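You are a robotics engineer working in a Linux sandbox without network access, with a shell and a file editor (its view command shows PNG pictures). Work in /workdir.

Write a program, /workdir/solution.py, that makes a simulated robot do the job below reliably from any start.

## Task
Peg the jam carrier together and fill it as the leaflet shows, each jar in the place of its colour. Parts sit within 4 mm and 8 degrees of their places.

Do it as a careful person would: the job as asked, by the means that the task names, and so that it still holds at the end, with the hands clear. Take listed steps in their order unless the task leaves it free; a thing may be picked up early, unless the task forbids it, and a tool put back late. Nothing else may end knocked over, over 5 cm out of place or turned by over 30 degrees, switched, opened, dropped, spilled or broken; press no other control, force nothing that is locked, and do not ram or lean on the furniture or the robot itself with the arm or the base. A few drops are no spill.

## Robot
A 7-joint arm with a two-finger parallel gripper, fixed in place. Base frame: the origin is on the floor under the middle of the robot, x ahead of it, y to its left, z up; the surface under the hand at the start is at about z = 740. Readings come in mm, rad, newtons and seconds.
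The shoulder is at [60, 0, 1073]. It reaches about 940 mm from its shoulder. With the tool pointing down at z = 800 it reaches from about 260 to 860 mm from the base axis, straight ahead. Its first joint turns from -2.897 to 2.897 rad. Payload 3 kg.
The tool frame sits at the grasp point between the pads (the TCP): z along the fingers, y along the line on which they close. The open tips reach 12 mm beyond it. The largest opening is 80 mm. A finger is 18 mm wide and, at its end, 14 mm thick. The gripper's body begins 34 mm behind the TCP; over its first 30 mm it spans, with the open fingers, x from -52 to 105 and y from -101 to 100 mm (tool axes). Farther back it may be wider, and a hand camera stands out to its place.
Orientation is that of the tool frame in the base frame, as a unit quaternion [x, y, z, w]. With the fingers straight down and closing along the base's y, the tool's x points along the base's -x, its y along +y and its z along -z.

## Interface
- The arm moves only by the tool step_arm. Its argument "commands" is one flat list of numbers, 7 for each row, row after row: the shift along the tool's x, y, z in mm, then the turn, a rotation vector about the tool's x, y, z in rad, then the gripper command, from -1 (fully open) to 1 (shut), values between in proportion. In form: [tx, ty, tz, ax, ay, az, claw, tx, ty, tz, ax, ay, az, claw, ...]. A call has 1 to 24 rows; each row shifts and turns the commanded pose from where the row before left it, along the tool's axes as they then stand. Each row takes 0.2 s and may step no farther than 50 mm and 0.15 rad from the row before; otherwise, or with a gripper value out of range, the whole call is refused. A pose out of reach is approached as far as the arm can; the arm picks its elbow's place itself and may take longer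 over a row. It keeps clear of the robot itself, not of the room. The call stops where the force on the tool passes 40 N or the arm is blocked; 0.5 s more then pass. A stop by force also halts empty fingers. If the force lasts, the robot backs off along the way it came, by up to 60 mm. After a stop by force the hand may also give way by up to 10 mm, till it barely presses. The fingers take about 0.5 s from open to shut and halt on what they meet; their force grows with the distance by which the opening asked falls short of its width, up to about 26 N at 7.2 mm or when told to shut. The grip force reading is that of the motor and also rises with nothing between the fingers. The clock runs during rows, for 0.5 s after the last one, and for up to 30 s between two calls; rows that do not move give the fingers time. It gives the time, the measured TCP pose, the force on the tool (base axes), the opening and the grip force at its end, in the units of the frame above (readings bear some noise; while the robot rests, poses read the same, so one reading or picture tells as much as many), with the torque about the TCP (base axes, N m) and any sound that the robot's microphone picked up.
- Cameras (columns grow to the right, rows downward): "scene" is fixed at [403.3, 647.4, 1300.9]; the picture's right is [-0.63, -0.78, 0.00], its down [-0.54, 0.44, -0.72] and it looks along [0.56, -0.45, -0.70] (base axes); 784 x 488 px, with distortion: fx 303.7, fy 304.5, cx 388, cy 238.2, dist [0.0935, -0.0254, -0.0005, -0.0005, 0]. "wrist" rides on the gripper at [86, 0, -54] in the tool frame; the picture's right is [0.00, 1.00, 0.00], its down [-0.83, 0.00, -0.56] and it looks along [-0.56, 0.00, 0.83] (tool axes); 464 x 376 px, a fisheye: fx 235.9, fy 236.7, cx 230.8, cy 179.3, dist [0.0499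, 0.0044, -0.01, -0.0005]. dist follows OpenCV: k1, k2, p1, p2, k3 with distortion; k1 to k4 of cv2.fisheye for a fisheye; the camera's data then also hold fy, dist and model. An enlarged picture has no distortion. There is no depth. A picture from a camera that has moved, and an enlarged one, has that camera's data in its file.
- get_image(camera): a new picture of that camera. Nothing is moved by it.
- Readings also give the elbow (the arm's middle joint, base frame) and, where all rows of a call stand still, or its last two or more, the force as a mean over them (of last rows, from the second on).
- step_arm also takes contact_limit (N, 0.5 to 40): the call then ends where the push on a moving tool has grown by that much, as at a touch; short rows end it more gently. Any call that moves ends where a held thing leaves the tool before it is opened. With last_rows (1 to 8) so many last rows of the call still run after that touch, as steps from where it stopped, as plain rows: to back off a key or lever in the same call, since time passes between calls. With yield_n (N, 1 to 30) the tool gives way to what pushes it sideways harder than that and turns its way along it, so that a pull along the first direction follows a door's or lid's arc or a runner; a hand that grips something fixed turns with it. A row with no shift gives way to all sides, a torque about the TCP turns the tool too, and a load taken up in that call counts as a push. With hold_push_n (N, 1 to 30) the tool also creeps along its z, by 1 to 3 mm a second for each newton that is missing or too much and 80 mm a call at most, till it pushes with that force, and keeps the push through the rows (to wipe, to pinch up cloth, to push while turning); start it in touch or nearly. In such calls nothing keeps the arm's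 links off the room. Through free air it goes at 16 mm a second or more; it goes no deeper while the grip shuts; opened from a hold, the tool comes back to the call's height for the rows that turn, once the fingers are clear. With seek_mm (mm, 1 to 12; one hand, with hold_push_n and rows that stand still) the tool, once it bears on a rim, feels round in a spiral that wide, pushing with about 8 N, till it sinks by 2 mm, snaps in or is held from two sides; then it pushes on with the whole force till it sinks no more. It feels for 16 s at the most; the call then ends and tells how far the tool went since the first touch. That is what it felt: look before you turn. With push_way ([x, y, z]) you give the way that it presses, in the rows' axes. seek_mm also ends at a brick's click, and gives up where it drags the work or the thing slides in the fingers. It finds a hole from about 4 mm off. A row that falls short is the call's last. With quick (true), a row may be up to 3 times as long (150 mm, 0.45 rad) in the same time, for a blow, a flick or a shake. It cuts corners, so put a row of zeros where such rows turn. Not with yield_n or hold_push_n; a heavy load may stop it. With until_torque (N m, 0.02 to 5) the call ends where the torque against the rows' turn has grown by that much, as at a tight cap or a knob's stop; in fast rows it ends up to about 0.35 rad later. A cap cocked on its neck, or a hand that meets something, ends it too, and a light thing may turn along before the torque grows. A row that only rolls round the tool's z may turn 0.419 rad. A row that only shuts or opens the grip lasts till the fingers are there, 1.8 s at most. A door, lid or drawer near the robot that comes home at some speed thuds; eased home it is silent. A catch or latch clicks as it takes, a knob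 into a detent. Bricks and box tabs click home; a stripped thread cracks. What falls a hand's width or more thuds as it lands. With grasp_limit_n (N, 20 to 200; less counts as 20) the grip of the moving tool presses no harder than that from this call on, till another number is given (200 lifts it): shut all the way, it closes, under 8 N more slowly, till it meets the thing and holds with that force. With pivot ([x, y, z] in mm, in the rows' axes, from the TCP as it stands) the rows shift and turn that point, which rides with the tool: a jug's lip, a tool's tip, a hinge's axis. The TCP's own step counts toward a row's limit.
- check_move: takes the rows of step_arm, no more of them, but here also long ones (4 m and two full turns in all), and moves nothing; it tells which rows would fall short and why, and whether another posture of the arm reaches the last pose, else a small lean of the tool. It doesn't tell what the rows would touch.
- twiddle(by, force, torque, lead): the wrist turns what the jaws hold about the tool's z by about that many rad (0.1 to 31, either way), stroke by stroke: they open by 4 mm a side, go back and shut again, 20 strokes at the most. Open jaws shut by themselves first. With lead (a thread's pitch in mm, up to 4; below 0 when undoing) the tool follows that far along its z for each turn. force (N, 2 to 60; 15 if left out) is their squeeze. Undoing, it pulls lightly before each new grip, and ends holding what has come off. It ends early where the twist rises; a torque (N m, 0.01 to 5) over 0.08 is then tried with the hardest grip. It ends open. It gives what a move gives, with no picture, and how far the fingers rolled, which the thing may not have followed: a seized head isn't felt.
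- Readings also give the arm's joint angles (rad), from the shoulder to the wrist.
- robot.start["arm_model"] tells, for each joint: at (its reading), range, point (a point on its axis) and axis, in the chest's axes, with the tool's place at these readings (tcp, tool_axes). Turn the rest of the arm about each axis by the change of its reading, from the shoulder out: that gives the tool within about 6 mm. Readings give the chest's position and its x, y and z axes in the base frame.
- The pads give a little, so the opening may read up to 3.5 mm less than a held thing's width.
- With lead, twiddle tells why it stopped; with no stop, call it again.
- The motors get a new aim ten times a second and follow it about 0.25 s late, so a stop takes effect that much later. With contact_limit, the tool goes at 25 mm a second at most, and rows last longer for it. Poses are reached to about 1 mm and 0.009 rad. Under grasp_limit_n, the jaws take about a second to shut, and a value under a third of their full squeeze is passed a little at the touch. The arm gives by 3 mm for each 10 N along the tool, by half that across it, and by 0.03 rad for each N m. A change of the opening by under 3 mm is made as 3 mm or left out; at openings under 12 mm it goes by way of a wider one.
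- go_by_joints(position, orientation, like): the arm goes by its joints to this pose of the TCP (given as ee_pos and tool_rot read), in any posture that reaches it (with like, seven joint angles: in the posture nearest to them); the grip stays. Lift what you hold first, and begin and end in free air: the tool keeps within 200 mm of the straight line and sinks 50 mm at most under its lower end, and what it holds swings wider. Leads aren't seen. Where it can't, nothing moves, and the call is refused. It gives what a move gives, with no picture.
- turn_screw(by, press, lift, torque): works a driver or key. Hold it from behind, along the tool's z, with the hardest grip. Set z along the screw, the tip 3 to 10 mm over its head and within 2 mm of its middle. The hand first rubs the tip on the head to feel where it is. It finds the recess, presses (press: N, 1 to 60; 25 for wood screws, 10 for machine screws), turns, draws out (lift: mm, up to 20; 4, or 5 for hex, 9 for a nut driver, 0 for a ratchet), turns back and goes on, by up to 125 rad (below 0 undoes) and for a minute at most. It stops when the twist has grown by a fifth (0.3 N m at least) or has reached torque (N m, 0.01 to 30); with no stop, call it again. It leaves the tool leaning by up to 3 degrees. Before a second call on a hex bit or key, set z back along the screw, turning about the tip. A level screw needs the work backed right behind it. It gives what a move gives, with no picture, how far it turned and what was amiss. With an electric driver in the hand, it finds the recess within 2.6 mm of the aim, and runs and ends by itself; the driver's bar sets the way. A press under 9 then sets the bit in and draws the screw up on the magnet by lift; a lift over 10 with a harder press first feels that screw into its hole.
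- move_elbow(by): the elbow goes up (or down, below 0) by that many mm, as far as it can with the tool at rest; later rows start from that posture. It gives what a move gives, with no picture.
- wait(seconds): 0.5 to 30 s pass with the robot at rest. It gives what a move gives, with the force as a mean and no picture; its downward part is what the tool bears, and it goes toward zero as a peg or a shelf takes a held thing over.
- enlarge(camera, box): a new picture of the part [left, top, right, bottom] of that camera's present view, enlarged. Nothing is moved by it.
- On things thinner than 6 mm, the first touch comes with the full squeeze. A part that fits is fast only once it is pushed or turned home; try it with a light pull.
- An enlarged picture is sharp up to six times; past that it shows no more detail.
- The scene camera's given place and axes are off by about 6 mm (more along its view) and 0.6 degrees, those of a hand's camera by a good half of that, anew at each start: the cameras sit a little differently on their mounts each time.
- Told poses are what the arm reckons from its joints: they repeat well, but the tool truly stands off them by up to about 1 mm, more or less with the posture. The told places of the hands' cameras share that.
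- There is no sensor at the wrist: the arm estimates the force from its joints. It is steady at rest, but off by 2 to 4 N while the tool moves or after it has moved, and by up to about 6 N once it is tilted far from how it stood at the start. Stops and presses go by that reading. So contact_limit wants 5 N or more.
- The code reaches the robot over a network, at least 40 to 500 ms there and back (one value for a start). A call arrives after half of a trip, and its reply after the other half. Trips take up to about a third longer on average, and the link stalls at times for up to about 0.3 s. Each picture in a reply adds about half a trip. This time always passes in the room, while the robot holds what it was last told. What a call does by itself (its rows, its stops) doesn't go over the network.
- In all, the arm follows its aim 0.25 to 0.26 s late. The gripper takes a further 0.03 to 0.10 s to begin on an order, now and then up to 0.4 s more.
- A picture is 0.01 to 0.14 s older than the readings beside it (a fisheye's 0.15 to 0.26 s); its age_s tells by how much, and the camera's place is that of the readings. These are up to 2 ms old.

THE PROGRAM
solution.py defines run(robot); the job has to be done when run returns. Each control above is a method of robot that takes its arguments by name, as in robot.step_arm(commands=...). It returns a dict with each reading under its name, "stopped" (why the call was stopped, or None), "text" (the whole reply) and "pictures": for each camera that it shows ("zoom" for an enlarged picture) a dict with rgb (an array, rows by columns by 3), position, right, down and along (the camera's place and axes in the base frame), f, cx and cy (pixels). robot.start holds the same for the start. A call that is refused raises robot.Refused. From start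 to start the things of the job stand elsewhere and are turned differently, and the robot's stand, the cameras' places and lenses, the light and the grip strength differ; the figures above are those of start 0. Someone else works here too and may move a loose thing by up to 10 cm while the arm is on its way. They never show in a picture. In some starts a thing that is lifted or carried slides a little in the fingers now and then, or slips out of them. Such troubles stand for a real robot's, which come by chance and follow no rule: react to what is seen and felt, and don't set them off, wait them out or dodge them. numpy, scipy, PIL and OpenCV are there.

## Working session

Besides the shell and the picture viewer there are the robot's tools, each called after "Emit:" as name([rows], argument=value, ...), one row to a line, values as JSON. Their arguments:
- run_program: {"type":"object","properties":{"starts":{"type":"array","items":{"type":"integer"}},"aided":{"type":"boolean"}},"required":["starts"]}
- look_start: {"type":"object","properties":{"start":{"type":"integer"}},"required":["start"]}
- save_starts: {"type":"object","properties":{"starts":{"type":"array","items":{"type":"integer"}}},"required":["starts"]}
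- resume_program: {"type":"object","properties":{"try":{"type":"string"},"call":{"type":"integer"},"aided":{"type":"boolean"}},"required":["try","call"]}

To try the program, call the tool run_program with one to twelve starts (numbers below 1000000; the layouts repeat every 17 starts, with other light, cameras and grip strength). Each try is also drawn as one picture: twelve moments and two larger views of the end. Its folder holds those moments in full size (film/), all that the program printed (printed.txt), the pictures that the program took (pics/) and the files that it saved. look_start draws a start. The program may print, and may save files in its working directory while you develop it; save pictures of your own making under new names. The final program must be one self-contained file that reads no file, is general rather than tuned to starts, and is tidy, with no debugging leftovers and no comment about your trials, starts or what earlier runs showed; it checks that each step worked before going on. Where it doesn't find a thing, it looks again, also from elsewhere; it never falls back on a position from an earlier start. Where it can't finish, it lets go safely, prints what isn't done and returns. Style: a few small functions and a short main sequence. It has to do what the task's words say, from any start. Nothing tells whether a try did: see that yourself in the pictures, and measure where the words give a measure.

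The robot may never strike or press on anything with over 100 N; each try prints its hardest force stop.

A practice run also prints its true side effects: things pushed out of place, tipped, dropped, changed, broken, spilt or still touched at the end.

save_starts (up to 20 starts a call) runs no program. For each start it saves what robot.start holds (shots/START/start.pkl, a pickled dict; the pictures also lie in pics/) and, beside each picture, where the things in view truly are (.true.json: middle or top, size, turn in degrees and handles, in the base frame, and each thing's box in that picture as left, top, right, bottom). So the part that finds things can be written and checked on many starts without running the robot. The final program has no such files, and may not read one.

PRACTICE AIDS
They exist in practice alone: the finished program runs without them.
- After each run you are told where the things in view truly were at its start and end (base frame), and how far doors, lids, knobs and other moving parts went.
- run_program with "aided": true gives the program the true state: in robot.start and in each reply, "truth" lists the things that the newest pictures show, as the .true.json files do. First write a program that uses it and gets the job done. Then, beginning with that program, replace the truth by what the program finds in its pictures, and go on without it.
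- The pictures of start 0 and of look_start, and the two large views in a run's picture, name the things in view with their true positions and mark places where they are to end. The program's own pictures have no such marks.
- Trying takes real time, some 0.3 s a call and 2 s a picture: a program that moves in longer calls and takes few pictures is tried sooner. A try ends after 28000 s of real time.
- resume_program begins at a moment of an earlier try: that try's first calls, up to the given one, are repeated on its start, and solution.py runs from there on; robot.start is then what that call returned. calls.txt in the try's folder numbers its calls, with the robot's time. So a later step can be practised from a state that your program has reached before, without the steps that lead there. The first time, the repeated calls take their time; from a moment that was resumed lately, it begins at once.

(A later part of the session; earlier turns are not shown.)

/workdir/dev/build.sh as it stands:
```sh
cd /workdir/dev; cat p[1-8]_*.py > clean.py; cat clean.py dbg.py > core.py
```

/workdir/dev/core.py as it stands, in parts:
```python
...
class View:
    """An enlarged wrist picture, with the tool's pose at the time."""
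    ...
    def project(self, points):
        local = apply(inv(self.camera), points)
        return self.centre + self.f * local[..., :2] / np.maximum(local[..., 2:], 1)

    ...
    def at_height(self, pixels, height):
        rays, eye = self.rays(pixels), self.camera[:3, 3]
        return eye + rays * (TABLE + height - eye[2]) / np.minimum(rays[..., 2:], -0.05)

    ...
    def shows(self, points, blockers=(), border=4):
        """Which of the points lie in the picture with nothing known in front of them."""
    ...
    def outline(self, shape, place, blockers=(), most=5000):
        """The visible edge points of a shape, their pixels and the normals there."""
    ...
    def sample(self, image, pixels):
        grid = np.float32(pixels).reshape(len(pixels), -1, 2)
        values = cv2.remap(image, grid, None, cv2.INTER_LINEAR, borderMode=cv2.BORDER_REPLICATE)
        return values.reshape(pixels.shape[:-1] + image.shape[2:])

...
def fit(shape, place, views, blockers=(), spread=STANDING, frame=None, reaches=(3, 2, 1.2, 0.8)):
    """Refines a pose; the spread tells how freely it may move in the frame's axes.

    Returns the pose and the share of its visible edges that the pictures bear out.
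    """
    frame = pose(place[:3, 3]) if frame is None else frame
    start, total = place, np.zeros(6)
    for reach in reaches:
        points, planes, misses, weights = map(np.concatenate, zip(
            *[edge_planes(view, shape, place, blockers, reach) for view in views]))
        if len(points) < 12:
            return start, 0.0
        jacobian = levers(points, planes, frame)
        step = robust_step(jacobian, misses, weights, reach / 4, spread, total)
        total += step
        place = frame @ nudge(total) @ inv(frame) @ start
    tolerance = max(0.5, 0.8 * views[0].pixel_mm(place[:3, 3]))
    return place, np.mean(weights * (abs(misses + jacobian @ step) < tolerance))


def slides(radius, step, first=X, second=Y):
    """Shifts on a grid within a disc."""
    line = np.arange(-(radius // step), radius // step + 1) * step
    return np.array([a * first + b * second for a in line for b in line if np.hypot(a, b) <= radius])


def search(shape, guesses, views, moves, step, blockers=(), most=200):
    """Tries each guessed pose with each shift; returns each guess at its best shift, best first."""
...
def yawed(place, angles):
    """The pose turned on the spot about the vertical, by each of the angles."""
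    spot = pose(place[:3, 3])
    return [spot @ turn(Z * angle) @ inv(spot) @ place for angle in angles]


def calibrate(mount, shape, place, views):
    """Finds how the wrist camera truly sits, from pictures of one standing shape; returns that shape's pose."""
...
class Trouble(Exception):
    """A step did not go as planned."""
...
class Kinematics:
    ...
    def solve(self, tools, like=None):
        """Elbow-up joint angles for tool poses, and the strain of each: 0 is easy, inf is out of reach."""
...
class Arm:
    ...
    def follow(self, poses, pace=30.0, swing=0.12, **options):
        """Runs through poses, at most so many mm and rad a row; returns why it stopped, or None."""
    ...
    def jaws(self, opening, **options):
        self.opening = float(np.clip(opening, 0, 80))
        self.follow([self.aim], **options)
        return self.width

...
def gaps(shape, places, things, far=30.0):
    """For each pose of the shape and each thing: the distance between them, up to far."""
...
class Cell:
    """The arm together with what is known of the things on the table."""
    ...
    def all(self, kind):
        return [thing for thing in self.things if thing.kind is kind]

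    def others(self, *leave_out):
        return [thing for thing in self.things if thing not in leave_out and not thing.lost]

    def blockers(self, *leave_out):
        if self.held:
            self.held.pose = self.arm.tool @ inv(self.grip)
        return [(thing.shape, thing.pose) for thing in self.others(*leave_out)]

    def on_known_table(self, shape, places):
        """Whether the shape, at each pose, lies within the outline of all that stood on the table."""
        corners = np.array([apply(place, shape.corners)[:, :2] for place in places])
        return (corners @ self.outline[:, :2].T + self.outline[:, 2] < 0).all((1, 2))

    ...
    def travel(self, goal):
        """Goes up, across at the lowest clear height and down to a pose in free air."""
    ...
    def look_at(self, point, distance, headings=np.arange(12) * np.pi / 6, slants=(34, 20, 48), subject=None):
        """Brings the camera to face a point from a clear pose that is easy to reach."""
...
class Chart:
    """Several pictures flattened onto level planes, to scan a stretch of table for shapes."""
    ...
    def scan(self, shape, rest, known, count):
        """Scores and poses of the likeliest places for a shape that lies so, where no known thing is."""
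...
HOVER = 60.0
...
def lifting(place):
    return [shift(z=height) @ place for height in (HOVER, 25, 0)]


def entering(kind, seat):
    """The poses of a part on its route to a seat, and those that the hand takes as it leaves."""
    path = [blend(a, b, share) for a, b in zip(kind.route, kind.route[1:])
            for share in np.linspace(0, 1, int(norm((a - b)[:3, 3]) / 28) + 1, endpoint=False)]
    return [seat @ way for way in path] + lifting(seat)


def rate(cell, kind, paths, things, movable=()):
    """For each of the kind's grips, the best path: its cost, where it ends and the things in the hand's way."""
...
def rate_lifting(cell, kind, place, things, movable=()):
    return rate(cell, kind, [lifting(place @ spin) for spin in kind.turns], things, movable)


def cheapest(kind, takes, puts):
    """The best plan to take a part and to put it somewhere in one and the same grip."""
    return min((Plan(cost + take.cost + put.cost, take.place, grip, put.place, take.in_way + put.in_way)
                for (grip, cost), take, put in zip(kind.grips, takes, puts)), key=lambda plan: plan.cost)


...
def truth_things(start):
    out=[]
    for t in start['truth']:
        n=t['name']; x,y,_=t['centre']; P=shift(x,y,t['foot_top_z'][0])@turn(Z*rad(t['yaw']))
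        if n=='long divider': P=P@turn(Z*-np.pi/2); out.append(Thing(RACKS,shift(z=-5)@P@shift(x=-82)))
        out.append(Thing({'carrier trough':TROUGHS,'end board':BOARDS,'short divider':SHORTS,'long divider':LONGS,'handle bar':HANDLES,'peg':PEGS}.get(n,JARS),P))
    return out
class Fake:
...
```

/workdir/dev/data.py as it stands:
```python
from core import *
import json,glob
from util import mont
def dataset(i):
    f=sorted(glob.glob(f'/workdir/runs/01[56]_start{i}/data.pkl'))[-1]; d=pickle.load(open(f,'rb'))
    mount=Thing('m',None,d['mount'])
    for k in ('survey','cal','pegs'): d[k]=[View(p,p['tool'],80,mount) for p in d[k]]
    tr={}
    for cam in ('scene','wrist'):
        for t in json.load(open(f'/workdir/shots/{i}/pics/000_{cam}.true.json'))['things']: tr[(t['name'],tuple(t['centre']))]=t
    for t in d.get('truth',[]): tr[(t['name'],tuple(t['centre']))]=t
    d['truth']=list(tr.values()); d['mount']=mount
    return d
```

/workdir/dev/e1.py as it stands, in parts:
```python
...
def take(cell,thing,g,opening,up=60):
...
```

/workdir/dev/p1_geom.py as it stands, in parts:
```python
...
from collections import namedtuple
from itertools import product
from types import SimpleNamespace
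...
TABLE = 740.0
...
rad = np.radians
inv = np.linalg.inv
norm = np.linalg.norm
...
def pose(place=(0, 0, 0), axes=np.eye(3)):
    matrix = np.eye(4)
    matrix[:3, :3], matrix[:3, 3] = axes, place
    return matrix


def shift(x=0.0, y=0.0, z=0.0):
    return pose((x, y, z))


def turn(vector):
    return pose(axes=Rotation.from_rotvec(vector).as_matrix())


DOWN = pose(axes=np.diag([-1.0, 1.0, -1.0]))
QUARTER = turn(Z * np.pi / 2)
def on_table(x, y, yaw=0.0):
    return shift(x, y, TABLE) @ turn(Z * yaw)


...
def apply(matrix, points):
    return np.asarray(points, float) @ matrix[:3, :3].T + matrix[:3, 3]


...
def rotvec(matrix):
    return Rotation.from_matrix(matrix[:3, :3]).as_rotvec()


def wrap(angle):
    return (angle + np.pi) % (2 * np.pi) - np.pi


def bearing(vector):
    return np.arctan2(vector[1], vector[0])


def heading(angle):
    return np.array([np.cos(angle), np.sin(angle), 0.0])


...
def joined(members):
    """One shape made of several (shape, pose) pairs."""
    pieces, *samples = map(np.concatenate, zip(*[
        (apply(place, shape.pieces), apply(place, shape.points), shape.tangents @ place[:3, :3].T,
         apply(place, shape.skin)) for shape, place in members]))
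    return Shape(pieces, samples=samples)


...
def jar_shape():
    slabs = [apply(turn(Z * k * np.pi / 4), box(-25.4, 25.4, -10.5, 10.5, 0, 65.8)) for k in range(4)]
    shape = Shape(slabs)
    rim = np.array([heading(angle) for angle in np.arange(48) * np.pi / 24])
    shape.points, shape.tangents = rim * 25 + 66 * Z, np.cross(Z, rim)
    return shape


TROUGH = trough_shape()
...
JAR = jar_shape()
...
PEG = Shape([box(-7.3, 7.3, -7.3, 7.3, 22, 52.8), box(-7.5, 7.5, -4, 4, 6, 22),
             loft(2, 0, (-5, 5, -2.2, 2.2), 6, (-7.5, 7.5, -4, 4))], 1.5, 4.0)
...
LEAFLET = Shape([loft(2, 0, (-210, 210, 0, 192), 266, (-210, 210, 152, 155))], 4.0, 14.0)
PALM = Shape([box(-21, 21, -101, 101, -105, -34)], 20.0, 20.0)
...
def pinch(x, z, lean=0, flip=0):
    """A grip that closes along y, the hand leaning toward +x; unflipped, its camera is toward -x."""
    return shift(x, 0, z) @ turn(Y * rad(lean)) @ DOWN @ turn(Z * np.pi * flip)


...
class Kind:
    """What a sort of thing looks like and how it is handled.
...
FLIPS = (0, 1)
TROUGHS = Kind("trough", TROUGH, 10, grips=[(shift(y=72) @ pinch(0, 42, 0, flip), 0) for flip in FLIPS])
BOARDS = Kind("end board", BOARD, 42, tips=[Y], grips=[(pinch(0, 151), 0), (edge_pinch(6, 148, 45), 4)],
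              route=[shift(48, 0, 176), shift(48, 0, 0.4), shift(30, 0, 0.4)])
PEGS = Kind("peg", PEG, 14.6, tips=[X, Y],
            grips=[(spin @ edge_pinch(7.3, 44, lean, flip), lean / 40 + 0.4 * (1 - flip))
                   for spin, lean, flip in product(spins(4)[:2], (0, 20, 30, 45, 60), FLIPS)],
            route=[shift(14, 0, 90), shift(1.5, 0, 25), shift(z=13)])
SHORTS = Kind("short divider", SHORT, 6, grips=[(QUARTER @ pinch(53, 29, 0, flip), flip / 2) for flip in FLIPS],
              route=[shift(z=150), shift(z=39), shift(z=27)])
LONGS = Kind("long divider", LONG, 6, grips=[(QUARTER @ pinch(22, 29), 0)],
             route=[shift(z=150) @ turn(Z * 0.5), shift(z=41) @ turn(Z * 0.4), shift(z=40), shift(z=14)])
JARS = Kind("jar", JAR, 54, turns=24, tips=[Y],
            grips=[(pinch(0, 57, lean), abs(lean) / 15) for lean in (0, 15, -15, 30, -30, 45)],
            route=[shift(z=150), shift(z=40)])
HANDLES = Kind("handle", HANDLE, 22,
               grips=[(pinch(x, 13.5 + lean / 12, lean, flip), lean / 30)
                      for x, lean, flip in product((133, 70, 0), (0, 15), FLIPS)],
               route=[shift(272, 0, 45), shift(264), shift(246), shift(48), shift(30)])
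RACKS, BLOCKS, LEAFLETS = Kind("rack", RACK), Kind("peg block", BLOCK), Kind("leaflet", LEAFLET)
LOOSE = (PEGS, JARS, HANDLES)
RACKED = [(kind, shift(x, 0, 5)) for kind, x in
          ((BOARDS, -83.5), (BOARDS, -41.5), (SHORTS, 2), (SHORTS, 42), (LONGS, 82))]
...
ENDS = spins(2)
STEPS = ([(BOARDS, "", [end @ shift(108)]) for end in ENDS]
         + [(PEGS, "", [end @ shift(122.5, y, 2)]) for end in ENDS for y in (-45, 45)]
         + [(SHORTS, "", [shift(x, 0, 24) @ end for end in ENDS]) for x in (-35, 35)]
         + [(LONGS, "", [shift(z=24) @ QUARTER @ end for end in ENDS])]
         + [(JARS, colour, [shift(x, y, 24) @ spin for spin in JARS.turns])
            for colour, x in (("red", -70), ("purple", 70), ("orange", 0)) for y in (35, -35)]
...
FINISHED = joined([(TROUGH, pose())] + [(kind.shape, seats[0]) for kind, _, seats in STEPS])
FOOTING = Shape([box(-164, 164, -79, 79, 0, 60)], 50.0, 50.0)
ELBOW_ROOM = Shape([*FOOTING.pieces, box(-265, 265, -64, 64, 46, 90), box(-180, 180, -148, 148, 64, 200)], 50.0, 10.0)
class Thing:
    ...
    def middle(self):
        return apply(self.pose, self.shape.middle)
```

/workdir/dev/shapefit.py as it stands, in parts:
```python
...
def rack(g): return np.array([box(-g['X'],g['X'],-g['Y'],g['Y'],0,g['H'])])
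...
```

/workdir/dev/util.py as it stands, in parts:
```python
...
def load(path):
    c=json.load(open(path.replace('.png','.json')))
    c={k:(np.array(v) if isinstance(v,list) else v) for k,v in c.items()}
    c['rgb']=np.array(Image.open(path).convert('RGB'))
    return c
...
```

```bash
cd /workdir/dev; cat >> p6_plan.py <<'E'


def free_spots(cell, thing):
    """Poses on open table, clear of the carrier's site and easy to reach, the best first."""
    kind, shoulder = thing.kind, cell.arm.kinematics.shoulder[:2]
    yaws = np.arange(0, 2 * np.pi / len(kind.turns), np.pi / 4)
    places = np.array([on_table(*spot, bearing(spot - shoulder) + yaw) for yaw in yaws
                       for spot in (cell.site.pose[:3, 3] + slides(560, 35))[:, :2]
                       if 320 < norm(spot - shoulder) < 700])
    places = places[cell.on_known_table(kind.shape, places)]
    room = gaps(kind.shape, places, cell.others(thing) + [Thing(TROUGHS, cell.site.pose, ELBOW_ROOM)], 70.0)
    room = np.minimum(room[:, :-1].min(1), room[:, -1] + 25 * (room[:, -1] > 5))
    spots = places[:, :2, 3]
    merit = room - abs(norm(spots - shoulder, axis=1) - 500) / 8 - norm(spots - thing.middle[:2], axis=1) / 40
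    return places[[k for k in np.argsort(-merit) if room[k] > 14]]


def plan_aside(cell, thing, movable, onward=None):
    """A plan to stand a thing on a free spot; onward rates its grips for what is to follow from there."""
    kind, things, plans = thing.kind, cell.others(thing), []
    takes = rate_lifting(cell, kind, thing.pose, things, movable)
    for place in free_spots(cell, thing)[:40] if min(take.cost for take in takes) < np.inf else ():
        puts = rate_lifting(cell, kind, place, things + [cell.site])
        plan = cheapest(kind, takes, puts)
        plan = plan._replace(cost=plan.cost + (cheapest(kind, puts, onward).cost if onward else 0))
        plans += [plan] if plan.cost < np.inf else []
        if len(plans) == 8:
            break
    if not plans:
        raise Trouble(f"I find no way to shift the {kind.name}")
    return min(plans, key=lambda plan: plan.cost)


def choose_site(cell):
    """Where to build: at the trough, or as near as gives the arm reach and room at both ends."""
    start, shoulder = cell.carrier.pose, cell.arm.kinematics.shoulder[:2]
    places = np.array([start] + [on_table(*spot, bearing(spot - shoulder) + rad(yaw - 90)) for yaw in (-14, -7, 0, 7, 14)
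                                 for spot in (start[:3, 3] + slides(220, 20))[:, :2]])
    spots = places[:, :2, 3] - shoulder
    askew = abs(wrap(bearing(places[:, :2, 0].T) + np.pi / 2 - bearing(spots.T)))
    off = abs(norm(spots, axis=1) - 520)
    costs = 2.0 * (np.arange(len(places)) > 0) + norm((places - start)[:, :2, 3], axis=1) / 200 + askew + off / 150
    good = (askew < rad(24)) & (off < 125) & cell.on_known_table(FOOTING, places)
    places, costs, things = places[good], costs[good], cell.others(cell.carrier)
    loose = np.array([thing.kind in LOOSE for thing in things])
    footing, elbow = (gaps(shape, places, things, 10.0) for shape in (FOOTING, ELBOW_ROOM))
    costs += (footing[:, loose] < 6).sum(1) + 0.4 * (elbow[:, loose] < 4).sum(1)
    costs[np.minimum(footing[:, ~loose] - 4, elbow[:, ~loose]).min(1) <= 0] = np.inf
    if costs.min(initial=np.inf) == np.inf:
        raise Trouble("there is no room to build the carrier")
    return Thing(TROUGHS, places[costs.argmin()], FINISHED)


def obstructs(cell, thing):
    """Whether a loose thing stands on the site, or so near it that it could not be taken later."""
    if gaps(FOOTING, cell.site.pose[None], [thing])[0, 0] < 6:
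        return True
    return norm(thing.middle - cell.site.middle) < 330 and \
        min(take.cost for take in rate_lifting(cell, thing.kind, thing.pose, [cell.site])[:12]) == np.inf
E
cat > p7_look.py <<'E'


# ---------------------------------------------------------------- keeping track of things

SURE = 0.55


def refit(shape, place, views, blockers, guesses, moves, step, **options):
    """Fits a shape where it is expected and where a search puts it; the search has to do clearly better."""
    stay = fit(shape, place, views, blockers, **options)
    jump = max((fit(shape, guess, views, blockers, **options)
                for guess in search(shape, guesses, views, moves, step, blockers)[:2]), key=lambda found: found[1])
    return jump if jump[1] > stay[1] + 0.06 else stay


def refit_standing(shape, place, views, blockers, radius=10):
    """Fits a shape that stands on the table near a pose; a peg may face any way."""
    angles = rad(np.arange(0, 180, 12)) if shape is PEG else [0] if shape is JAR else np.arange(-4, 5) * 2 / shape.radius
    if shape is PEG and place[2, 2] < 0.5:
        angles = rad(np.arange(-30, 31, 6))
    step = radius / 7
    return refit(shape, place, views, blockers, yawed(place, angles), slides(radius, step), step)


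def confirm(cell, thing, views, radius=10):
    """Corrects a standing thing's pose from pictures; returns whether they show it."""
    place, score = refit_standing(thing.shape, thing.pose, views, cell.blockers(thing), radius)
    if score > SURE:
        thing.pose = place
    return score > SURE


def detect(cell, chart, kind, count, shape=None):
    """Up to so many poses of things of a kind that the chart shows and that are not yet known."""
    shape, known, found = shape or kind.shape, cell.others(cell.held), []
    for rest in kind.rests:
        tries = []
        for merit, place in chart.scan(shape, rest, known, 2 * count + 4) if len(found) < count else ():
            views = [view for view in chart.views if view.shows(apply(place, shape.corners[::3])).any()]
            if views:
                place, score = refit_standing(shape, place, views, [(thing.shape, thing.pose) for thing in known])
                tries.append((merit * score, place))
        for score, place in sorted(tries, key=lambda found: -found[0]):
            if score > 0.36 and len(found) < count and gaps(shape, place[None], known).min(initial=0) > -4:
                found.append(place)
                known.append(Thing(kind, place, shape))
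    return found


def blue_bearing(cell):
    """The bearing of the blue end boards, from the scene camera's first picture, or None."""
    picture = cell.arm.robot.start["pictures"]["scene"]
    hue, saturation, value = cv2.split(cv2.cvtColor(cv2.GaussianBlur(picture["rgb"], (0, 0), 1), cv2.COLOR_RGB2HSV))
    pixels = np.argwhere((hue > 85) & (hue < 115) & (saturation > 50) & (value > 25))[:, ::-1]
    points = View(picture, cell.arm.tool, 0, SimpleNamespace(pose=pose())).at_height(pixels, 80)
    points = points[abs(norm(points[:, :2], axis=1) - 600) < 350]
    return bearing(np.median(points, 0) - cell.arm.kinematics.shoulder) if len(points) > 40 else None


def sweep(cell):
    """Takes pictures over the whole table, from other places each time, and charts them."""
    arm, views = cell.arm, []
    out, slant, offset = ((385, 28, 0), (560, 14, 12), (470, 24, -8))[cell.sweeps % 3]
    bearings = rad(np.arange(110, -111, -24)) if cell.facing is None else cell.facing + rad(np.arange(48, -49, -24) + offset)
    cell.sweeps += 1
    for way in bearings:
        camera = on_table(*arm.kinematics.shoulder[:2], way) @ shift(out, 0, 420) @ turn(Y * -rad(slant)) @ DOWN @ QUARTER
        if arm.kinematics.solve([camera @ inv(arm.camera)])[1][0] < np.inf:
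            cell.travel(camera @ inv(arm.camera))
            views.append(arm.picture())
    return views


def chart_of(views):
    centres = np.array([view.at_height(view.centre, 0) for view in views])
    return Chart(views, (centres.min(0) + centres.max(0)) / 2, 760)


def find_fixtures(cell, chart):
    """Finds the trough, the rack with its parts and the leaflet; returns whether all are there."""
    cell.things, shoulder = [], cell.arm.kinematics.shoulder
    for kind in (TROUGHS, RACKS):
        cell.things += [Thing(kind, place) for place in detect(cell, chart, kind, 1)]
    if len(cell.things) < 2:
        return False
    cell.carrier, rack = cell.things
    if cell.carrier.pose[:3, 0] @ heading(bearing(cell.carrier.middle - shoulder) - rad(135)) < 0:
        cell.carrier.pose = cell.carrier.pose @ ENDS[1]
    parts = joined([(kind.shape, slot) for kind, slot in RACKED])
    rack.pose = max((fit(parts, rack.pose @ end, chart.views) for end in ENDS), key=lambda found: found[1])[0]
    cell.things += [Thing(kind, rack.pose @ slot) for kind, slot in RACKED]
    guesses = [on_table(*cell.carrier.middle[:2], bearing(cell.carrier.middle - shoulder) - np.pi / 2)
               @ shift(x, y) @ turn(Z * rad(yaw)) for x in (-200, 0, 200) for y in (120, 280) for yaw in range(-40, 41, 2)]
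    place = search(LEAFLET, guesses, chart.views, slides(130, 7), 7, most=100)[0]
    place, score = fit(LEAFLET, place, chart.views, reaches=(8, 6, 4, 3, 2))
    cell.things.append(Thing(LEAFLETS, place))
    cell.facing = bearing(apply(rack.pose, (-62, 0, 0)) - shoulder) - rad(38)
    return score > 0.45


def calibrate_camera(cell):
    """Looks at the trough from four sides, to learn how the wrist camera sits; returns the pictures."""
    trough, views = cell.carrier, []
    way = bearing(trough.middle - cell.arm.kinematics.shoulder)
    for side, distance, slant in ((0, 380, 20), (1.6, 330, 34), (-1.6, 330, 34), (0, 260, 10)):
        cell.look_at(trough.middle, distance, way + side * np.array([1, 0.7]), (slant, slant - 10, slant + 10))
        views.append(cell.arm.picture(apply(trough.pose, TROUGH.corners)))
    trough.pose = calibrate(cell.arm.mount, TROUGH, trough.pose, views)
    return views


def name_colours(cell, views):
    """Tells the jars apart by their lids: purple is the bluest, orange the least blue."""
    def blueness(jar):
        points = apply(jar.pose, slides(18, 3) + 66 * Z)
        _, green, blue = np.concatenate([view.sample(view.rgb, view.project(points))[
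            view.shows(points, cell.blockers(jar))] for view in views]).mean(0)
        return blue / green

    for k, jar in enumerate(sorted(cell.all(JARS), key=blueness)):
        jar.colour = ("orange", "red", "purple")[k // 2]


def survey(cell):
    """Finds everything on the table; pegs that are hidden for now are marked as lost."""
    blue, views = blue_bearing(cell), []
    cell.facing = None if blue is None else blue - rad(38)
    while not find_fixtures(cell, chart_of(views := views + sweep(cell))):
        if cell.sweeps == 3:
            raise Trouble("I cannot find the trough, the rack and the leaflet")
        cell.facing = None if cell.sweeps == 2 else cell.facing
    close = calibrate_camera(cell)
    for thing in cell.others(cell.carrier):
        confirm(cell, thing, views)
    while True:
        chart = chart_of(views)
        for kind, count in ((BLOCKS, 1), (JARS, 6), (HANDLES, 1), (PEGS, 6)):
            cell.things += [Thing(kind, place) for place in detect(cell, chart, kind, count - len(cell.all(kind)))]
        if len(cell.all(JARS)) == 6 and cell.all(HANDLES) and (len(cell.all(PEGS)) == 6 or cell.sweeps > 1):
            break
        if cell.sweeps > 3:
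            raise Trouble("I cannot find all the jars and the handle")
        views = views[-5:] + sweep(cell)
    name_colours(cell, views + close)
    corners = np.concatenate([apply(thing.pose, thing.shape.corners) for thing in cell.things])
    cell.outline = ConvexHull(corners[:, :2]).equations
    for _ in range(6 - len(cell.all(PEGS))):
        cell.things.append(Thing(PEGS, cell.all(RACKS)[0].pose))
        cell.things[-1].lost = True


def refind(cell, thing):
    """Searches for a lost thing, first around where it was last and then over the whole table."""
    thing.lost, spot, views = True, np.append(thing.middle[:2], TABLE), []
    way = bearing(spot - cell.arm.kinematics.shoulder)
    for side in (0, 1.3, -1.3):
        with suppress(Trouble):
            cell.look_at(spot, 360, way + side + np.array([0, 0.4, -0.4]), (25, 15, 38))
            views.append(cell.arm.picture())
    for attempt in range(3):
        chart = chart_of(views[:3] + sweep(cell)) if attempt or not views else Chart(views, spot, 300)
        found = detect(cell, chart, thing.kind, 1, thing.shape)
        if found:
            thing.pose, thing.lost = found[0], False
            return
    raise Trouble(f"I cannot find the {thing.kind.name}")


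def locate(cell, thing):
    """Takes a close look at a thing, and searches for it if it is not where it was."""
    for _ in range(3):
        if thing.lost:
            refind(cell, thing)
        slants = (45, 35, 25) if thing.kind is PEGS else (30, 18, 42)
        cell.look_at(thing.middle, 250 + 0.6 * thing.shape.radius, slants=slants, subject=thing)
        if confirm(cell, thing, [cell.arm.picture(apply(thing.pose, thing.shape.corners), 22)]):
            return
        thing.lost = True
    raise Trouble(f"I cannot make out the {thing.kind.name}")


IN_HAND = (3, 0.6, 3, 0.02, 0.1, 0.02)


def watch_hand(cell, view):
    """Corrects the grip for how the held part truly sits, or has slid, between the fingers."""
    part, tool = cell.held, view.tool
    place = tool @ inv(cell.grip)
    guesses = [tool @ turn(Y * angle) @ inv(cell.grip) for angle in np.linspace(-0.25, 0.25, 17)]
    place, score = refit(part.shape, place, [view], cell.blockers(part), guesses,
                         slides(9, 1, tool[:3, 0], tool[:3, 2]), 1, spread=IN_HAND, frame=tool)
    if score < 0.35:
        raise Trouble(f"the {part.kind.name} does not sit in the fingers as it should")
    part.pose, cell.grip = place, inv(place) @ tool


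def watch(cell):
    """Measures the held part and the carrier in one picture, and returns that picture."""
    view, carrier = cell.arm.picture(), cell.carrier
    if cell.held:
        watch_hand(cell, view)
    place, score = refit_standing(carrier.shape, carrier.pose, [view], cell.blockers(carrier))
    if score < 0.4:
        raise Trouble("the carrier is not where it was")
    carrier.pose = place
    return view
E
cat > p8_main.py <<'E'


# ---------------------------------------------------------------- handling

def apart(shape, a, b):
    """How far any corner of a shape is apart between two poses."""
    return norm(apply(a, shape.corners) - apply(b, shape.corners), axis=1).max()


def close_on(cell, thing, grip):
    """Lowers the open fingers round a thing and grips it."""
    arm, tool = cell.arm, thing.pose @ grip
    arm.go(shift(z=25) @ tool)
    stopped = arm.follow([tool], pace=5, contact_limit=8)
    if stopped or abs(arm.jaws(0) - thing.kind.width + 1) > 4:
        withdraw(cell, thing.kind.gape)
        raise Trouble(f"the fingers missed the {thing.kind.name}")
    cell.held, cell.grip = thing, grip


def withdraw(cell, opening):
    """Opens the fingers and takes them straight up."""
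    arm = cell.arm
    if cell.held:
        cell.held.pose, cell.held = arm.tool @ inv(cell.grip), None
    arm.jaws(opening)
    arm.go(shift(z=20) @ arm.aim, pace=6)
    arm.go(shift(z=HOVER - 20) @ arm.aim)


def pick(cell, thing, plan):
    """Hovers over a thing, makes sure that it is still there, and lifts it."""
    arm, thing.pose = cell.arm, plan.start
    arm.jaws(thing.kind.gape)
    cell.travel(shift(z=HOVER) @ plan.start @ plan.grip)
    view = arm.picture(apply(thing.pose, thing.shape.corners), 20)
    thing.pose, score = fit(thing.shape, thing.pose, [view], cell.blockers(thing))
    if score < 0.45:
        thing.pose = plan.start
        raise Trouble(f"the {thing.kind.name} is not where it was")
    close_on(cell, thing, plan.grip)
    arm.go(shift(z=20) @ arm.aim, pace=6)
    arm.go(shift(z=HOVER - 20) @ arm.aim, pace=15)


def put_down(cell, place):
    """Stands the held thing on the table."""
    arm, thing = cell.arm, cell.held
    cell.travel(shift(z=HOVER + 20) @ place @ cell.grip)
    watch_hand(cell, arm.picture())
    arm.go(shift(z=25) @ place @ cell.grip)
    arm.go(shift(z=5) @ place @ cell.grip, pace=5, contact_limit=8)
    arm.follow([shift(z=-0.4) @ place @ cell.grip], pace=2, contact_limit=6)
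    withdraw(cell, thing.kind.gape)
    thing.pose = place


def movable(cell, waiting):
    return [thing for thing in cell.things if thing.kind in LOOSE and thing not in waiting]


def set_aside(cell, thing, waiting=(), onward=None):
    """Stands a thing on a free spot, or first does so with a thing that is in the way of that."""
    locate(cell, thing)
    plan = plan_aside(cell, thing, movable(cell, waiting), onward)
    if plan.in_way:
        set_aside(cell, plan.in_way[0], (*waiting, thing))
    else:
        pick(cell, thing, plan)
        put_down(cell, plan.end)


def fetch(cell, thing, paths):
    """Picks a thing up in a grip that suits one of the paths, and returns where that path ends."""
    kind = thing.kind
    for _ in range(8):
        locate(cell, thing)
        things = cell.others(thing)
        puts = rate(cell, kind, paths, things, movable(cell, ()))
        plan = cheapest(kind, rate_lifting(cell, kind, thing.pose, things, movable(cell, ())), puts)
        if min(put.cost for put in puts) == np.inf:
            raise Trouble(f"the hand cannot get to the place of the {kind.name}")
        if plan.cost == np.inf:
            set_aside(cell, thing, onward=puts)
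        elif plan.in_way:
            set_aside(cell, plan.in_way[0], (thing,))
        else:
            pick(cell, thing, plan)
            return plan.end
    raise Trouble(f"I cannot get at the {kind.name}")


def advance(cell, target, limit):
    """Brings the held part to a pose in the carrier's frame, correcting by sight; returns how far off it stays."""
    arm, part = cell.arm, cell.held
    for _ in range(3):
        aim = cell.carrier.pose @ target @ cell.grip @ inv(arm.tool) @ arm.aim
        stopped = arm.follow([aim], pace=5, contact_limit=limit)
        watch(cell)
        miss = apart(part.shape, part.pose, cell.carrier.pose @ target)
        if miss < 1.2 or stopped:
            break
    return miss


def insert(cell, seat):
    """Takes the held part along its route into a seat, and backs it out again if it does not go."""
    route = [seat @ way for way in cell.held.kind.route]
    cell.travel(cell.carrier.pose @ route[0] @ cell.grip)
    watch(cell)
    cell.arm.go(cell.carrier.pose @ route[0] @ cell.grip)
    for done, target in enumerate(route[1:], 1):
        if advance(cell, target, 10) > 3:
            cell.arm.go(*[cell.carrier.pose @ way @ cell.grip for way in route[done - 1::-1]], pace=10)
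            raise Trouble(f"the {cell.held.kind.name} did not go in")


def seat_error(cell, kind, seat, view):
    """How far a part that should be in a seat is off it, by one picture."""
    place = cell.carrier.pose @ seat
    found, score = fit(kind.shape, place, [view], cell.blockers(), (3, 3, 3, 0.04, 0.04, 0.04))
    return apart(kind.shape, place, found) if score > 0.4 else np.inf


def install(cell, kind, colour, seats):
    """One step of the leaflet: fetches the handiest part of a kind and seats it."""
    carrier = cell.carrier

    def effort(thing):
        takes = rate_lifting(cell, kind, thing.pose, cell.others(thing), movable(cell, ()))
        distance = norm(thing.middle - apply(carrier.pose @ seats[0], kind.shape.middle))
        return 99 * thing.lost + min(20, *(take.cost for take in takes)) + distance / 100

    part = min((thing for thing in cell.all(kind) if thing.colour == colour), key=effort)
    start = carrier.pose
    seat = inv(start) @ fetch(cell, part, [entering(kind, start @ seat) for seat in seats])
    insert(cell, seat)
    withdraw(cell, kind.gape)
    view = watch(cell)
    cell.things.remove(part)
    error = seat_error(cell, kind, seat, view)
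    carrier.shape = joined([(carrier.shape, pose()), (kind.shape, seat)])
    return error


def make_room(cell):
    """Clears a site on which the arm can work at both ends of the trough, and puts the trough there."""
    cell.site = cell.site or choose_site(cell)
    while in_way := [thing for thing in movable(cell, ()) if not thing.lost and obstructs(cell, thing)]:
        set_aside(cell, min(in_way, key=lambda thing: -thing.shape.bounds[1, 2]))
    if apart(TROUGH, cell.carrier.pose, cell.site.pose) > 5:
        put_down(cell, fetch(cell, cell.carrier, [lifting(cell.site.pose)]))
        locate(cell, cell.carrier)
        cell.site.pose = cell.carrier.pose


def recover(cell):
    """After a mishap: frees the hand, and notes a thing that has slipped out of it."""
    arm, thing = cell.arm, cell.held
    if thing and arm.width < thing.kind.width - 4.5:
        thing.pose, thing.lost, cell.held = arm.tool @ inv(cell.grip), True, None
    if cell.held:
        things = cell.others(thing)
        number = np.argmin([apart(PALM, grip, cell.grip) for grip, _ in thing.kind.grips])
        for place in free_spots(cell, thing)[:40]:
            put = rate_lifting(cell, thing.kind, place, things)[number]
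            if put.cost < np.inf:
                return put_down(cell, put.place)


def persist(cell, step, *arguments):
    """Does a step, and tries it again after a mishap."""
    for attempts_left in range(5, -1, -1):
        try:
            return step(cell, *arguments)
        except Trouble as trouble:
            print(f"{trouble}; trying again")
            if not attempts_left:
                raise
            recover(cell)


def run(robot):
    cell = Cell(robot)
    survey(cell)
    persist(cell, make_room)
    for step in STEPS:
        persist(cell, install, *step)
E
sed -i 's/^from itertools import product/from contextlib import suppress\nfrom itertools import product/' p1_geom.py
python - <<'E'
s=open('p1_geom.py').read()
s=s.replace('''TROUGHS = Kind("trough", TROUGH, 10, grips=[(shift(y=72) @ pinch(0, 42, 0, flip), 0) for flip in FLIPS])''','''TROUGHS = Kind("trough", TROUGH, 10, turns=1,
               grips=[(shift(y=y) @ pinch(0, 40, 0, flip), 0) for y, flip in product((-72, 72), FLIPS)])''')
open('p1_geom.py','w').write(s)
E
sh build.sh; cat > t13.py <<'E'
import core
from data import *
def go(i):
    d=dataset(i); T=truth_things(d); cell=Cell(Fake(i)); K={k.name:k for k in (TROUGHS,BOARDS,JARS,HANDLES,RACKS,BLOCKS,LEAFLETS,SHORTS,LONGS)}
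    cell.arm.mount.pose=d['mount'].pose; V=d['survey']; t0=time.time()
    for v in V: v.mount=cell.arm.mount
    core.sweep=lambda c:(setattr(c,'sweeps',c.sweeps+1),V if c.sweeps==1 else [])[1]; core.calibrate_camera=lambda c:d['cal']
    survey(cell)
    err=lambda t:min([norm((t.pose-u.pose)[:2,3]) for u in T if u.kind is t.kind]+[999])
    print(i,[f'{t.kind.name[:3]}{t.colour[:1]}{err(t):.0f}' if not t.lost else 'LOST' for t in cell.things if t.kind not in (BLOCKS,LEAFLETS)],len(cell.all(BLOCKS)),round(time.time()-t0))
    pickle.dump(([(t.kind.name,t.pose,t.colour,t.lost) for t in cell.things],cell.outline),open(f'/workdir/dev/surv{i}.pkl','wb'))
for i in map(int,sys.argv[1:]):
    try: go(i)
    except Trouble as t: print(i,t)
E
sed -i "s/mount=Thing('m',None,d\['mount'\])/mount=SimpleNamespace(pose=d['mount'])/" data.py
(python t13.py 0 1 2 3 4 5 6 7 8 > /tmp/o1 2>&1 &  python t13.py 9 10 11 12 13 14 15 16 > /tmp/o2 2>&1; wait); cat /tmp/o1 /tmp/o2 | tr -d "',"
```

```text
0 [tro0 rac1 end1 end1 sho2 sho1 lon1 jarp147 jarp348 jaro211 jarr1 jarr0 jaro1 han1 peg2 peg3 peg1 peg3 peg1 peg1] 1 34
1 [tro1 rac1 end1 end1 sho1 sho2 lon0 jarp90 jarp245 jaro100 jaro0 jarr1 jarr3 han1 peg2 peg3 peg2 peg1 peg1 peg2] 1 35
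2 [tro1 rac1 end0 end0 sho1 sho1 lon1 jarp252 jaro119 jarp160 jarr1 jaro3 jarr2 han1 peg2 peg2 peg1 peg2 peg1 peg227] 1 40
3 [tro2 rac1 end2 end1 sho1 sho2 lon2 jarp109 jaro2 jarp196 jarr3 jarr2 jaro149 han2 peg2 peg3 peg2 peg2 peg1 peg2] 1 24
4 [tro2 rac2 end2 end2 sho1 sho2 lon2 jarp222 jarp124 jaro126 jarr2 jaro3 jarr5 han1 peg2 peg2 peg2 peg3 peg1 peg1] 1 25
5 [tro1 rac0 end1 end1 sho2 sho1 lon1 jarp170 jarr2 jarp129 jarr2 jaro2 jaro125 han0 peg2 peg2 peg2 peg2 peg1 peg2] 1 29
6 [tro1 rac2 end2 end2 sho2 sho2 lon2 jaro256 jarp165 jarr1 jarp151 jaro1 jarr1 han1 peg3 peg3 peg2 peg1 peg2 peg1] 1 28
7 [tro0 rac2 end1 end1 sho2 sho2 lon1 jarp295 jarr3 jarp173 jarr1 jaro2 jaro125 han2 peg2 peg1 peg1 peg3 peg2 peg5] 1 22
8 [tro2 rac1 end1 end1 sho1 sho1 lon1 jaro240 jarp199 jarp138 jaro0 jarr1 jarr1 han1 peg1 peg1 peg2 peg2 peg1 peg2] 1 26
9 [tro2 rac1 end0 end1 sho2 sho2 lon1 jaro239 jarp138 jarp143 jaro4 jarr2 jarr3 han1 peg2 peg2 peg2 peg4 peg4 peg2] 1 31
10 [tro1 rac1 end1 end1 sho2 sho2 lon1 jaro89 jaro3 jarp160 jarr1 jarr0 jarp167 han1 peg2 peg3 peg2 peg1 peg1 peg1] 1 31
11 [tro1 rac1 end1 end1 sho2 sho1 lon1 jarr2 jaro123 jarp120 jarp197 jaro1 jarr2 han1 peg4 peg3 peg2 peg2 peg2 peg2] 1 33
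12 [tro0 rac0 end0 end0 sho1 sho1 lon1 jarr0 jarp153 jaro122 jarr1 jarp89 jaro3 han1 peg1 peg3 peg3 peg0 peg3 peg238] 1 33
13 [tro1 rac2 end1 end1 sho2 sho1 lon2 jaro2 jarp129 jarp92 jarr2 jarr0 jaro129 han1 peg3 peg2 peg2 peg3 peg1 peg1] 1 23
14 [tro0 rac1 end1 end1 sho1 sho1 lon1 jaro162 jarr2 jarp147 jaro2 jarr2 jarp241 han1 peg0 peg2 peg2 peg1 peg1 peg1] 1 28
15 [tro0 rac1 end0 end0 sho1 sho0 lon1 jaro206 jarp115 jarp112 jarr2 jaro2 jarr1 han1 peg1 peg1 peg1 peg1 peg0 peg1] 1 25
16 [tro0 rac1 end1 end1 sho0 sho0 lon1 jaro1 jarp91 jarr1 jarr1 jaro114 jarp251 han1 peg1 peg0 peg1 peg2 peg1 peg1] 1 23
```

```bash
cd /workdir/dev; cat > t14.py <<'E'
import core
from data import *
K={k.name:k for k in (TROUGHS,BOARDS,JARS,HANDLES,RACKS,BLOCKS,LEAFLETS,SHORTS,LONGS,PEGS)}
for i in map(int,sys.argv[1:]):
    d=dataset(i); T=truth_things(d); V=d['survey']; known=[Thing(K[n],p) for n,p,c,l in pickle.load(open(f'surv{i}.pkl','rb'))[0]][:-1]
    tr=[np.array(t['centre']) for t in d['truth'] if t['name']=='peg']
    ch=chart_of(V); bl=[(k.shape,k.pose) for k in known]
    for rest in PEGS.rests:
        out=[]
        for m,p in ch.scan(PEG,rest,known,8):
            W=[v for v in V if v.shows(apply(p,PEG.corners[::3])).any()]
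            q,s=refit_standing(PEG,p,W,bl); out.append('%d*%d=%d(%d;%d)'%(m*100,s*100,m*s*100,min(norm(c-apply(q,PEG.middle)) for c in tr),sum(len(v.outline(PEG,q,bl)[0]) for v in W)))
        print(i,*out)
E
python t14.py 2 12 13 7 11
```

```text
2 59*45=27(163;393) 58*33=19(286;360) 57*32=18(28;483) 52*28=14(211;701) 49*25=12(88;412) 47*35=16(45;455) 47*30=14(37;386) 45*31=14(245;547)
2 83*71=59(1;510) 83*55=46(3;540) 65*97=64(213;38) 60*35=21(284;431) 60*33=19(306;561) 57*34=19(124;499) 57*57=33(237;152) 56*58=32(71;147)
2 83*61=50(1;522) 83*45=38(5;545) 65*96=63(214;31) 60*34=20(310;584) 58*68=40(280;122) 57*28=16(111;513) 56*53=30(61;253) 54*40=21(231;99)
12 74*32=23(292;544) 67*44=29(213;457) 64*15=10(97;417) 63*14=9(124;414) 62*30=18(264;627) 60*37=22(387;535) 57*47=27(212;388) 57*41=23(321;463)
12 86*19=16(114;603) 76*59=45(256;258) 73*58=42(300;445) 72*43=31(361;523) 71*31=22(344;547) 70*36=26(338;500) 69*32=22(151;435) 68*36=25(309;563)
12 86*31=27(120;586) 76*53=41(275;261) 72*36=26(358;674) 71*40=28(343;609) 70*38=27(336;643) 69*49=34(135;242) 68*33=22(302;731) 68*30=20(315;748)
13 70*38=27(216;430) 67*77=52(1;274) 64*27=17(238;631) 59*28=16(204;619) 58*13=7(95;497) 53*40=21(197;306) 51*15=8(54;418) 50*32=16(278;622)
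13 74*100=74(219;26) 70*36=25(80;425) 70*39=27(85;462) 61*26=16(497;451) 60*44=26(266;114) 58*41=24(214;364) 57*58=33(22;243) 57*43=24(198;380)
13 73*24=17(226;583) 70*24=17(76;471) 70*28=20(86;424) 61*39=24(489;474) 60*43=26(277;309) 59*40=24(20;306) 58*29=17(217;657) 57*43=24(195;492)
7 83*64=53(5;610) 69*34=23(255;398) 61*29=18(191;646) 51*25=13(161;605) 51*25=13(223;474) 49*40=19(153;391) 47*15=7(86;348) 46*35=16(236;444)
7 80*51=41(29;532) 76*54=41(188;326) 66*26=17(133;363) 62*95=60(176;24) 62*58=36(245;100) 60*90=54(120;24) 57*18=10(141;547) 55*57=31(169;128)
7 80*44=36(26;632) 74*69=51(195;124) 66*25=16(132;436) 62*79=49(176;27) 61*40=24(251;263) 60*65=39(125;38) 58*49=29(127;61) 57*64=37(167;112)
11 73*81=59(2;210) 64*41=27(278;589) 58*38=22(209;655) 56*37=21(236;455) 53*34=18(209;605) 52*29=15(185;629) 50*44=22(245;472) 45*40=18(289;667)
11 71*61=44(193;181) 71*73=52(21;219) 68*55=38(190;218) 68*39=26(272;320) 59*40=24(195;128) 56*37=21(289;564) 53*32=17(158;293) 52*41=21(233;89)
11 72*61=44(25;158) 70*77=55(200;93) 68*51=35(185;211) 68*45=31(264;185) 60*43=26(197;155) 56*44=24(290;656) 53*32=17(158;235) 52*36=18(446;267)
```

```bash
cd /workdir/dev; python - <<'E'
s=open('p2_view.py').read()
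s=s.replace("return place, np.mean(weights * (abs(misses + jacobian @ step) < tolerance))","return place, weights[abs(misses + jacobian @ step) < tolerance].sum() / max(len(points), 80)")
open('p2_view.py','w').write(s)
s=open('p1_geom.py').read()
s=s.replace("np.arange(48) * np.pi / 24","np.arange(96) * np.pi / 48")
open('p1_geom.py','w').write(s)
s=open('p7_look.py').read()
s=s.replace("""    for rest in kind.rests:
        tries = []""","""    for rest, enough in zip(kind.rests, (0.36, 0.48, 0.48)):
        tries = []""").replace("if score > 0.36 and","if score > enough and")
open('p7_look.py','w').write(s)
E
sh build.sh; python t13.py 2 12 7 13| tr -d "',"
cat > t15.py <<'E'
import core
from data import *
K={k.name:k for k in (TROUGHS,BOARDS,JARS,HANDLES,RACKS,BLOCKS,LEAFLETS,SHORTS,LONGS,PEGS)}
def go(i):
    d=dataset(i); T=truth_things(d); cell=Cell(Fake(i)); L,cell.outline=pickle.load(open(f'surv{i}.pkl','rb')); log=[]; t0=time.time()
    for n,p,c,l in L:
        t=Thing(K[n],p); t.colour=c; t.lost=l; cell.things.append(t)
        if n=='peg' and not l and p[2,2]>.5: t.pose=min((u for u in T if u.kind is PEGS),key=lambda u:norm(u.middle-t.middle)).pose
    cell.carrier=cell.things[0]; cell.arm.aim=pose()
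    def locate(c,t):
        if t.lost: t.pose=max((u for u in T if u.kind is PEGS),key=lambda u:min(norm(u.middle[:2]-p[:2,3]) for n,p,_,l in L if not l)).pose; t.lost=False
    def pick(c,t,plan): c.held=t; c.grip=plan.grip; log.append('%s%d:%.1f'%(t.kind.name[:2],[g is plan.grip for g,_ in t.kind.grips].index(True),plan.cost))
    def put(c,p): log[-1]+='>(%d,%d°)'%(norm(p[:2,3]-c.held.pose[:2,3]),np.degrees(norm(rotvec(inv(p)@c.held.pose))))*1; c.held.pose=p; c.held=None
    def withdraw(c,o): c.held=None
    core.locate,core.pick,core.put_down,core.insert,core.withdraw,core.watch,core.seat_error=locate,pick,put,lambda c,s:0,withdraw,lambda c:0,lambda *a:0
    try:
        make_room(cell); log.append('|')
        for s in STEPS: install(cell,*s)
    except Trouble as t: log.append('FAIL '+str(t))
    print(i,*log,round(time.time()-t0),flush=True)
for i in map(int,sys.argv[1:]): go(i)
E
export OMP_NUM_THREADS=1 OPENBLAS_NUM_THREADS=1; (timeout 400 python t15.py 0 1 2 3 4 5 6 7 8 > /tmp/o1 2>&1 & timeout 400 python t15.py 9 10 11 12 13 14 15 16 > /tmp/o2 2>&1; wait); cat /tmp/o1 /tmp/o2
```

```text
2 [tro1 rac1 end0 end0 sho1 sho1 lon1 jarp252 jarp160 jaro119 jarr1 jaro3 jarr2 han1 peg2 peg2 peg1 peg2 peg1 peg27] 1 27
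12 [tro0 rac0 end0 end0 sho1 sho1 lon1 jarr0 jarp153 jarr1 jaro122 jarp89 jaro3 han1 peg1 peg3 peg3 peg0 peg3 LOST] 1 39
7 [tro0 rac2 end1 end1 sho2 sho2 lon1 jarp295 jarr3 jarp173 jarr1 jaro2 jaro125 han2 peg2 peg1 peg1 peg3 peg2 peg5] 1 22
13 [tro1 rac2 end1 end1 sho2 sho1 lon2 jaro2 jarp129 jarp92 jarr2 jarr0 jaro129 han1 peg3 peg2 peg2 peg3 peg1 peg1] 1 23
0 pe11:0.4>(267,160°) pe11:0.1>(152,0°) | en0:0.0 en0:0.0 pe2:2.4 pe3:2.2 pe2:2.3 pe2:2.2 sh0:2.0 sh0:2.0 lo0:2.5 ja0:1.4 ja0:1.4 ja0:1.0 ja0:1.4 ja0:0.2 ja3:2.2>(286,44°) ja0:0.2 ha1:0.3 pe6:3.7 pe0:1.5 45
1 ja0:0.0>(242,36°) tr1:0.0>(80,29°) | en0:0.0 en0:0.0 ja0:0.0>(309,141°) pe3:3.1 pe10:3.4>(153,65°) pe2:2.5 pe2:3.2 pe11:2.7>(306,117°) pe2:2.5 sh0:2.0 sh0:2.0 lo0:2.5 ja0:1.2 ja4:3.3 ja3:3.4 ja0:1.4 ja0:0.2 ja0:0.2 ha1:0.3 pe11:1.1>(623,50°) pe1:1.1 pe1:1.5 89
2 tr1:0.1>(100,98°) | en0:0.0 en0:0.0 pe3:2.4 pe11:8.3>(574,54°) ja0:0.0>(166,120°) ja0:0.0>(78,54°) pe3:1.9 pe2:2.1 pe2:2.1 sh0:2.0 sh0:2.0 FAIL I find no way to shift the long divider 22
3 ja0:0.0>(185,3°) tr3:0.0>(56,74°) | en0:0.0 en0:0.0 pe3:2.4 pe2:2.2 pe2:2.2 pe2:2.2 sh0:2.0 sh0:2.0 lo0:2.5 ja0:1.1 ja5:4.9 ja1:1.5 ja5:4.6 ja0:0.2 ja0:0.2 ha0:0.3 pe1:2.1 pe1:1.3 33
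4 tr3:0.0>(60,28°) | en0:0.0 en0:0.0 ja0:0.0>(295,107°) pe3:1.8 pe2:2.6 pe2:2.6 pe2:3.3 sh0:2.0 sh0:2.0 lo0:2.5 ja0:1.2 ja4:3.5 ja0:1.1 ja0:1.4 ja0:0.2 ja0:0.2 ha1:0.4 pe1:1.1 pe0:1.5 40
5 pe11:0.0>(78,18°) FAIL I find no way to shift the handle 14
6 | en0:0.0 en0:0.0 pe2:2.3 pe2:2.2 pe4:3.0 pe2:2.2 sh0:2.0 sh0:2.0 lo0:2.5 ja0:1.0 ja4:2.9 ja0:1.0 ja0:1.4 ja0:0.2 ja0:0.2 ha0:0.6 pe3:2.1 pe1:1.1 32
7 | en0:0.0 en0:0.0 pe2:2.5 ja0:0.0>(113,14°) pe3:1.8 pe2:2.4 pe2:2.3 sh0:2.0 sh0:2.0 lo0:2.5 ja0:1.1 ja0:1.4 ja0:1.0 ja0:1.4 ja0:0.2 ja0:0.2 ha3:1.6 pe1:1.2 pe8:3.9 40
8 pe11:0.0>(380,107°) ha9:0.8>(525,81°) tr1:0.0>(82,95°) | en0:0.0 en0:0.0 ja0:0.0>(321,121°) pe3:1.7 pe2:2.1 pe2:2.2 pe2:2.9 sh0:2.1 sh0:2.0 lo0:2.5 ja0:1.0 ja0:1.4 ja0:1.0 ja4:3.3 ja0:0.3 ja0:0.2 ha3:2.0 pe1:1.1 pe1:1.1 46
9 | en0:0.0 en0:0.0 pe2:2.1 pe2:3.6 pe1:3.6>(554,164°) pe2:2.1 pe3:1.3>(764,65°) pe4:2.5 sh0:2.0 sh0:2.0 lo0:2.5 ja0:1.0 ja0:1.4 ja0:1.0 ja0:1.4 ja0:0.2 ja0:0.2 ha1:0.3 pe1:1.1 FAIL I find no way to shift the peg 38
10 | en0:0.0 en0:0.0 pe2:2.8 pe2:2.8 pe11:2.2>(96,96°) pe2:2.2 pe2:2.2 sh0:2.1 sh0:2.0 lo0:2.5 ja0:1.0 ja0:1.4 ja0:1.0 ja0:1.4 ja0:0.2 ja1:1.5 ha1:0.4 pe1:1.9 pe1:1.1 38
11 | en0:0.0 en0:0.0 pe3:2.2 pe1:2.4>(64,18°) pe2:2.1 pe2:2.2 pe2:2.5 sh0:2.1 sh0:2.0 FAIL I find no way to shift the long divider 15
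12 | en0:0.0 en0:0.0 pe11:2.5>(27,56°) pe2:2.3 pe3:2.0 pe2:2.1 pe1:3.6>(226,2°) pe2:2.1 sh0:2.0 sh0:2.0 lo0:2.5 ja0:1.2 ja0:1.5 ja0:1.0 ja0:1.4 ja0:0.2 ja0:0.2 ha2:1.9 pe14:2.3>(838,44°) pe1:1.1 pe0:1.5 49
13 tr3:0.0>(63,74°) | en0:0.0 en0:0.0 pe2:3.4 ja0:0.0>(124,58°) pe3:2.9 pe2:2.3 pe2:2.2 sh0:2.0 sh0:2.0 lo0:2.5 ja0:1.0 ja4:2.9 ja0:1.0 ja5:4.4 ja0:0.2 ja0:0.2 ha2:2.6 pe1:1.2 pe1:1.2 37
14 | en0:0.0 en0:0.0 pe2:2.2 ja0:0.0>(260,142°) pe2:2.4 pe2:3.7 pe2:2.9 sh0:2.0 sh0:2.0 lo0:2.5 ja0:1.0 ja0:1.4 ja0:1.0 ja4:3.3 ja0:0.2 ja0:0.2 ha1:0.3 pe1:1.2 pe1:1.7 35
15 | en0:0.0 en0:0.0 pe2:2.7 pe2:2.9 pe2:2.5 pe2:2.2 sh0:2.0 sh0:2.0 lo0:2.5 ja4:2.7 ja0:1.4 ja0:1.0 ja0:1.4 ja0:0.2 ja0:0.2 ha0:0.3 pe1:1.3 pe1:1.2 27
16 tr0:0.1>(28,11°) | en0:0.0 en0:0.0 pe3:2.5 ja0:0.0>(151,112°) pe2:2.5 pe2:2.2 pe2:2.2 sh0:2.1 sh0:2.0 lo0:2.5 ja0:1.0 ja4:3.6 ja1:1.5 ja4:3.2 ja0:0.2 ja0:0.2 ha0:0.3 pe3:2.0 pe4:3.0 33
```

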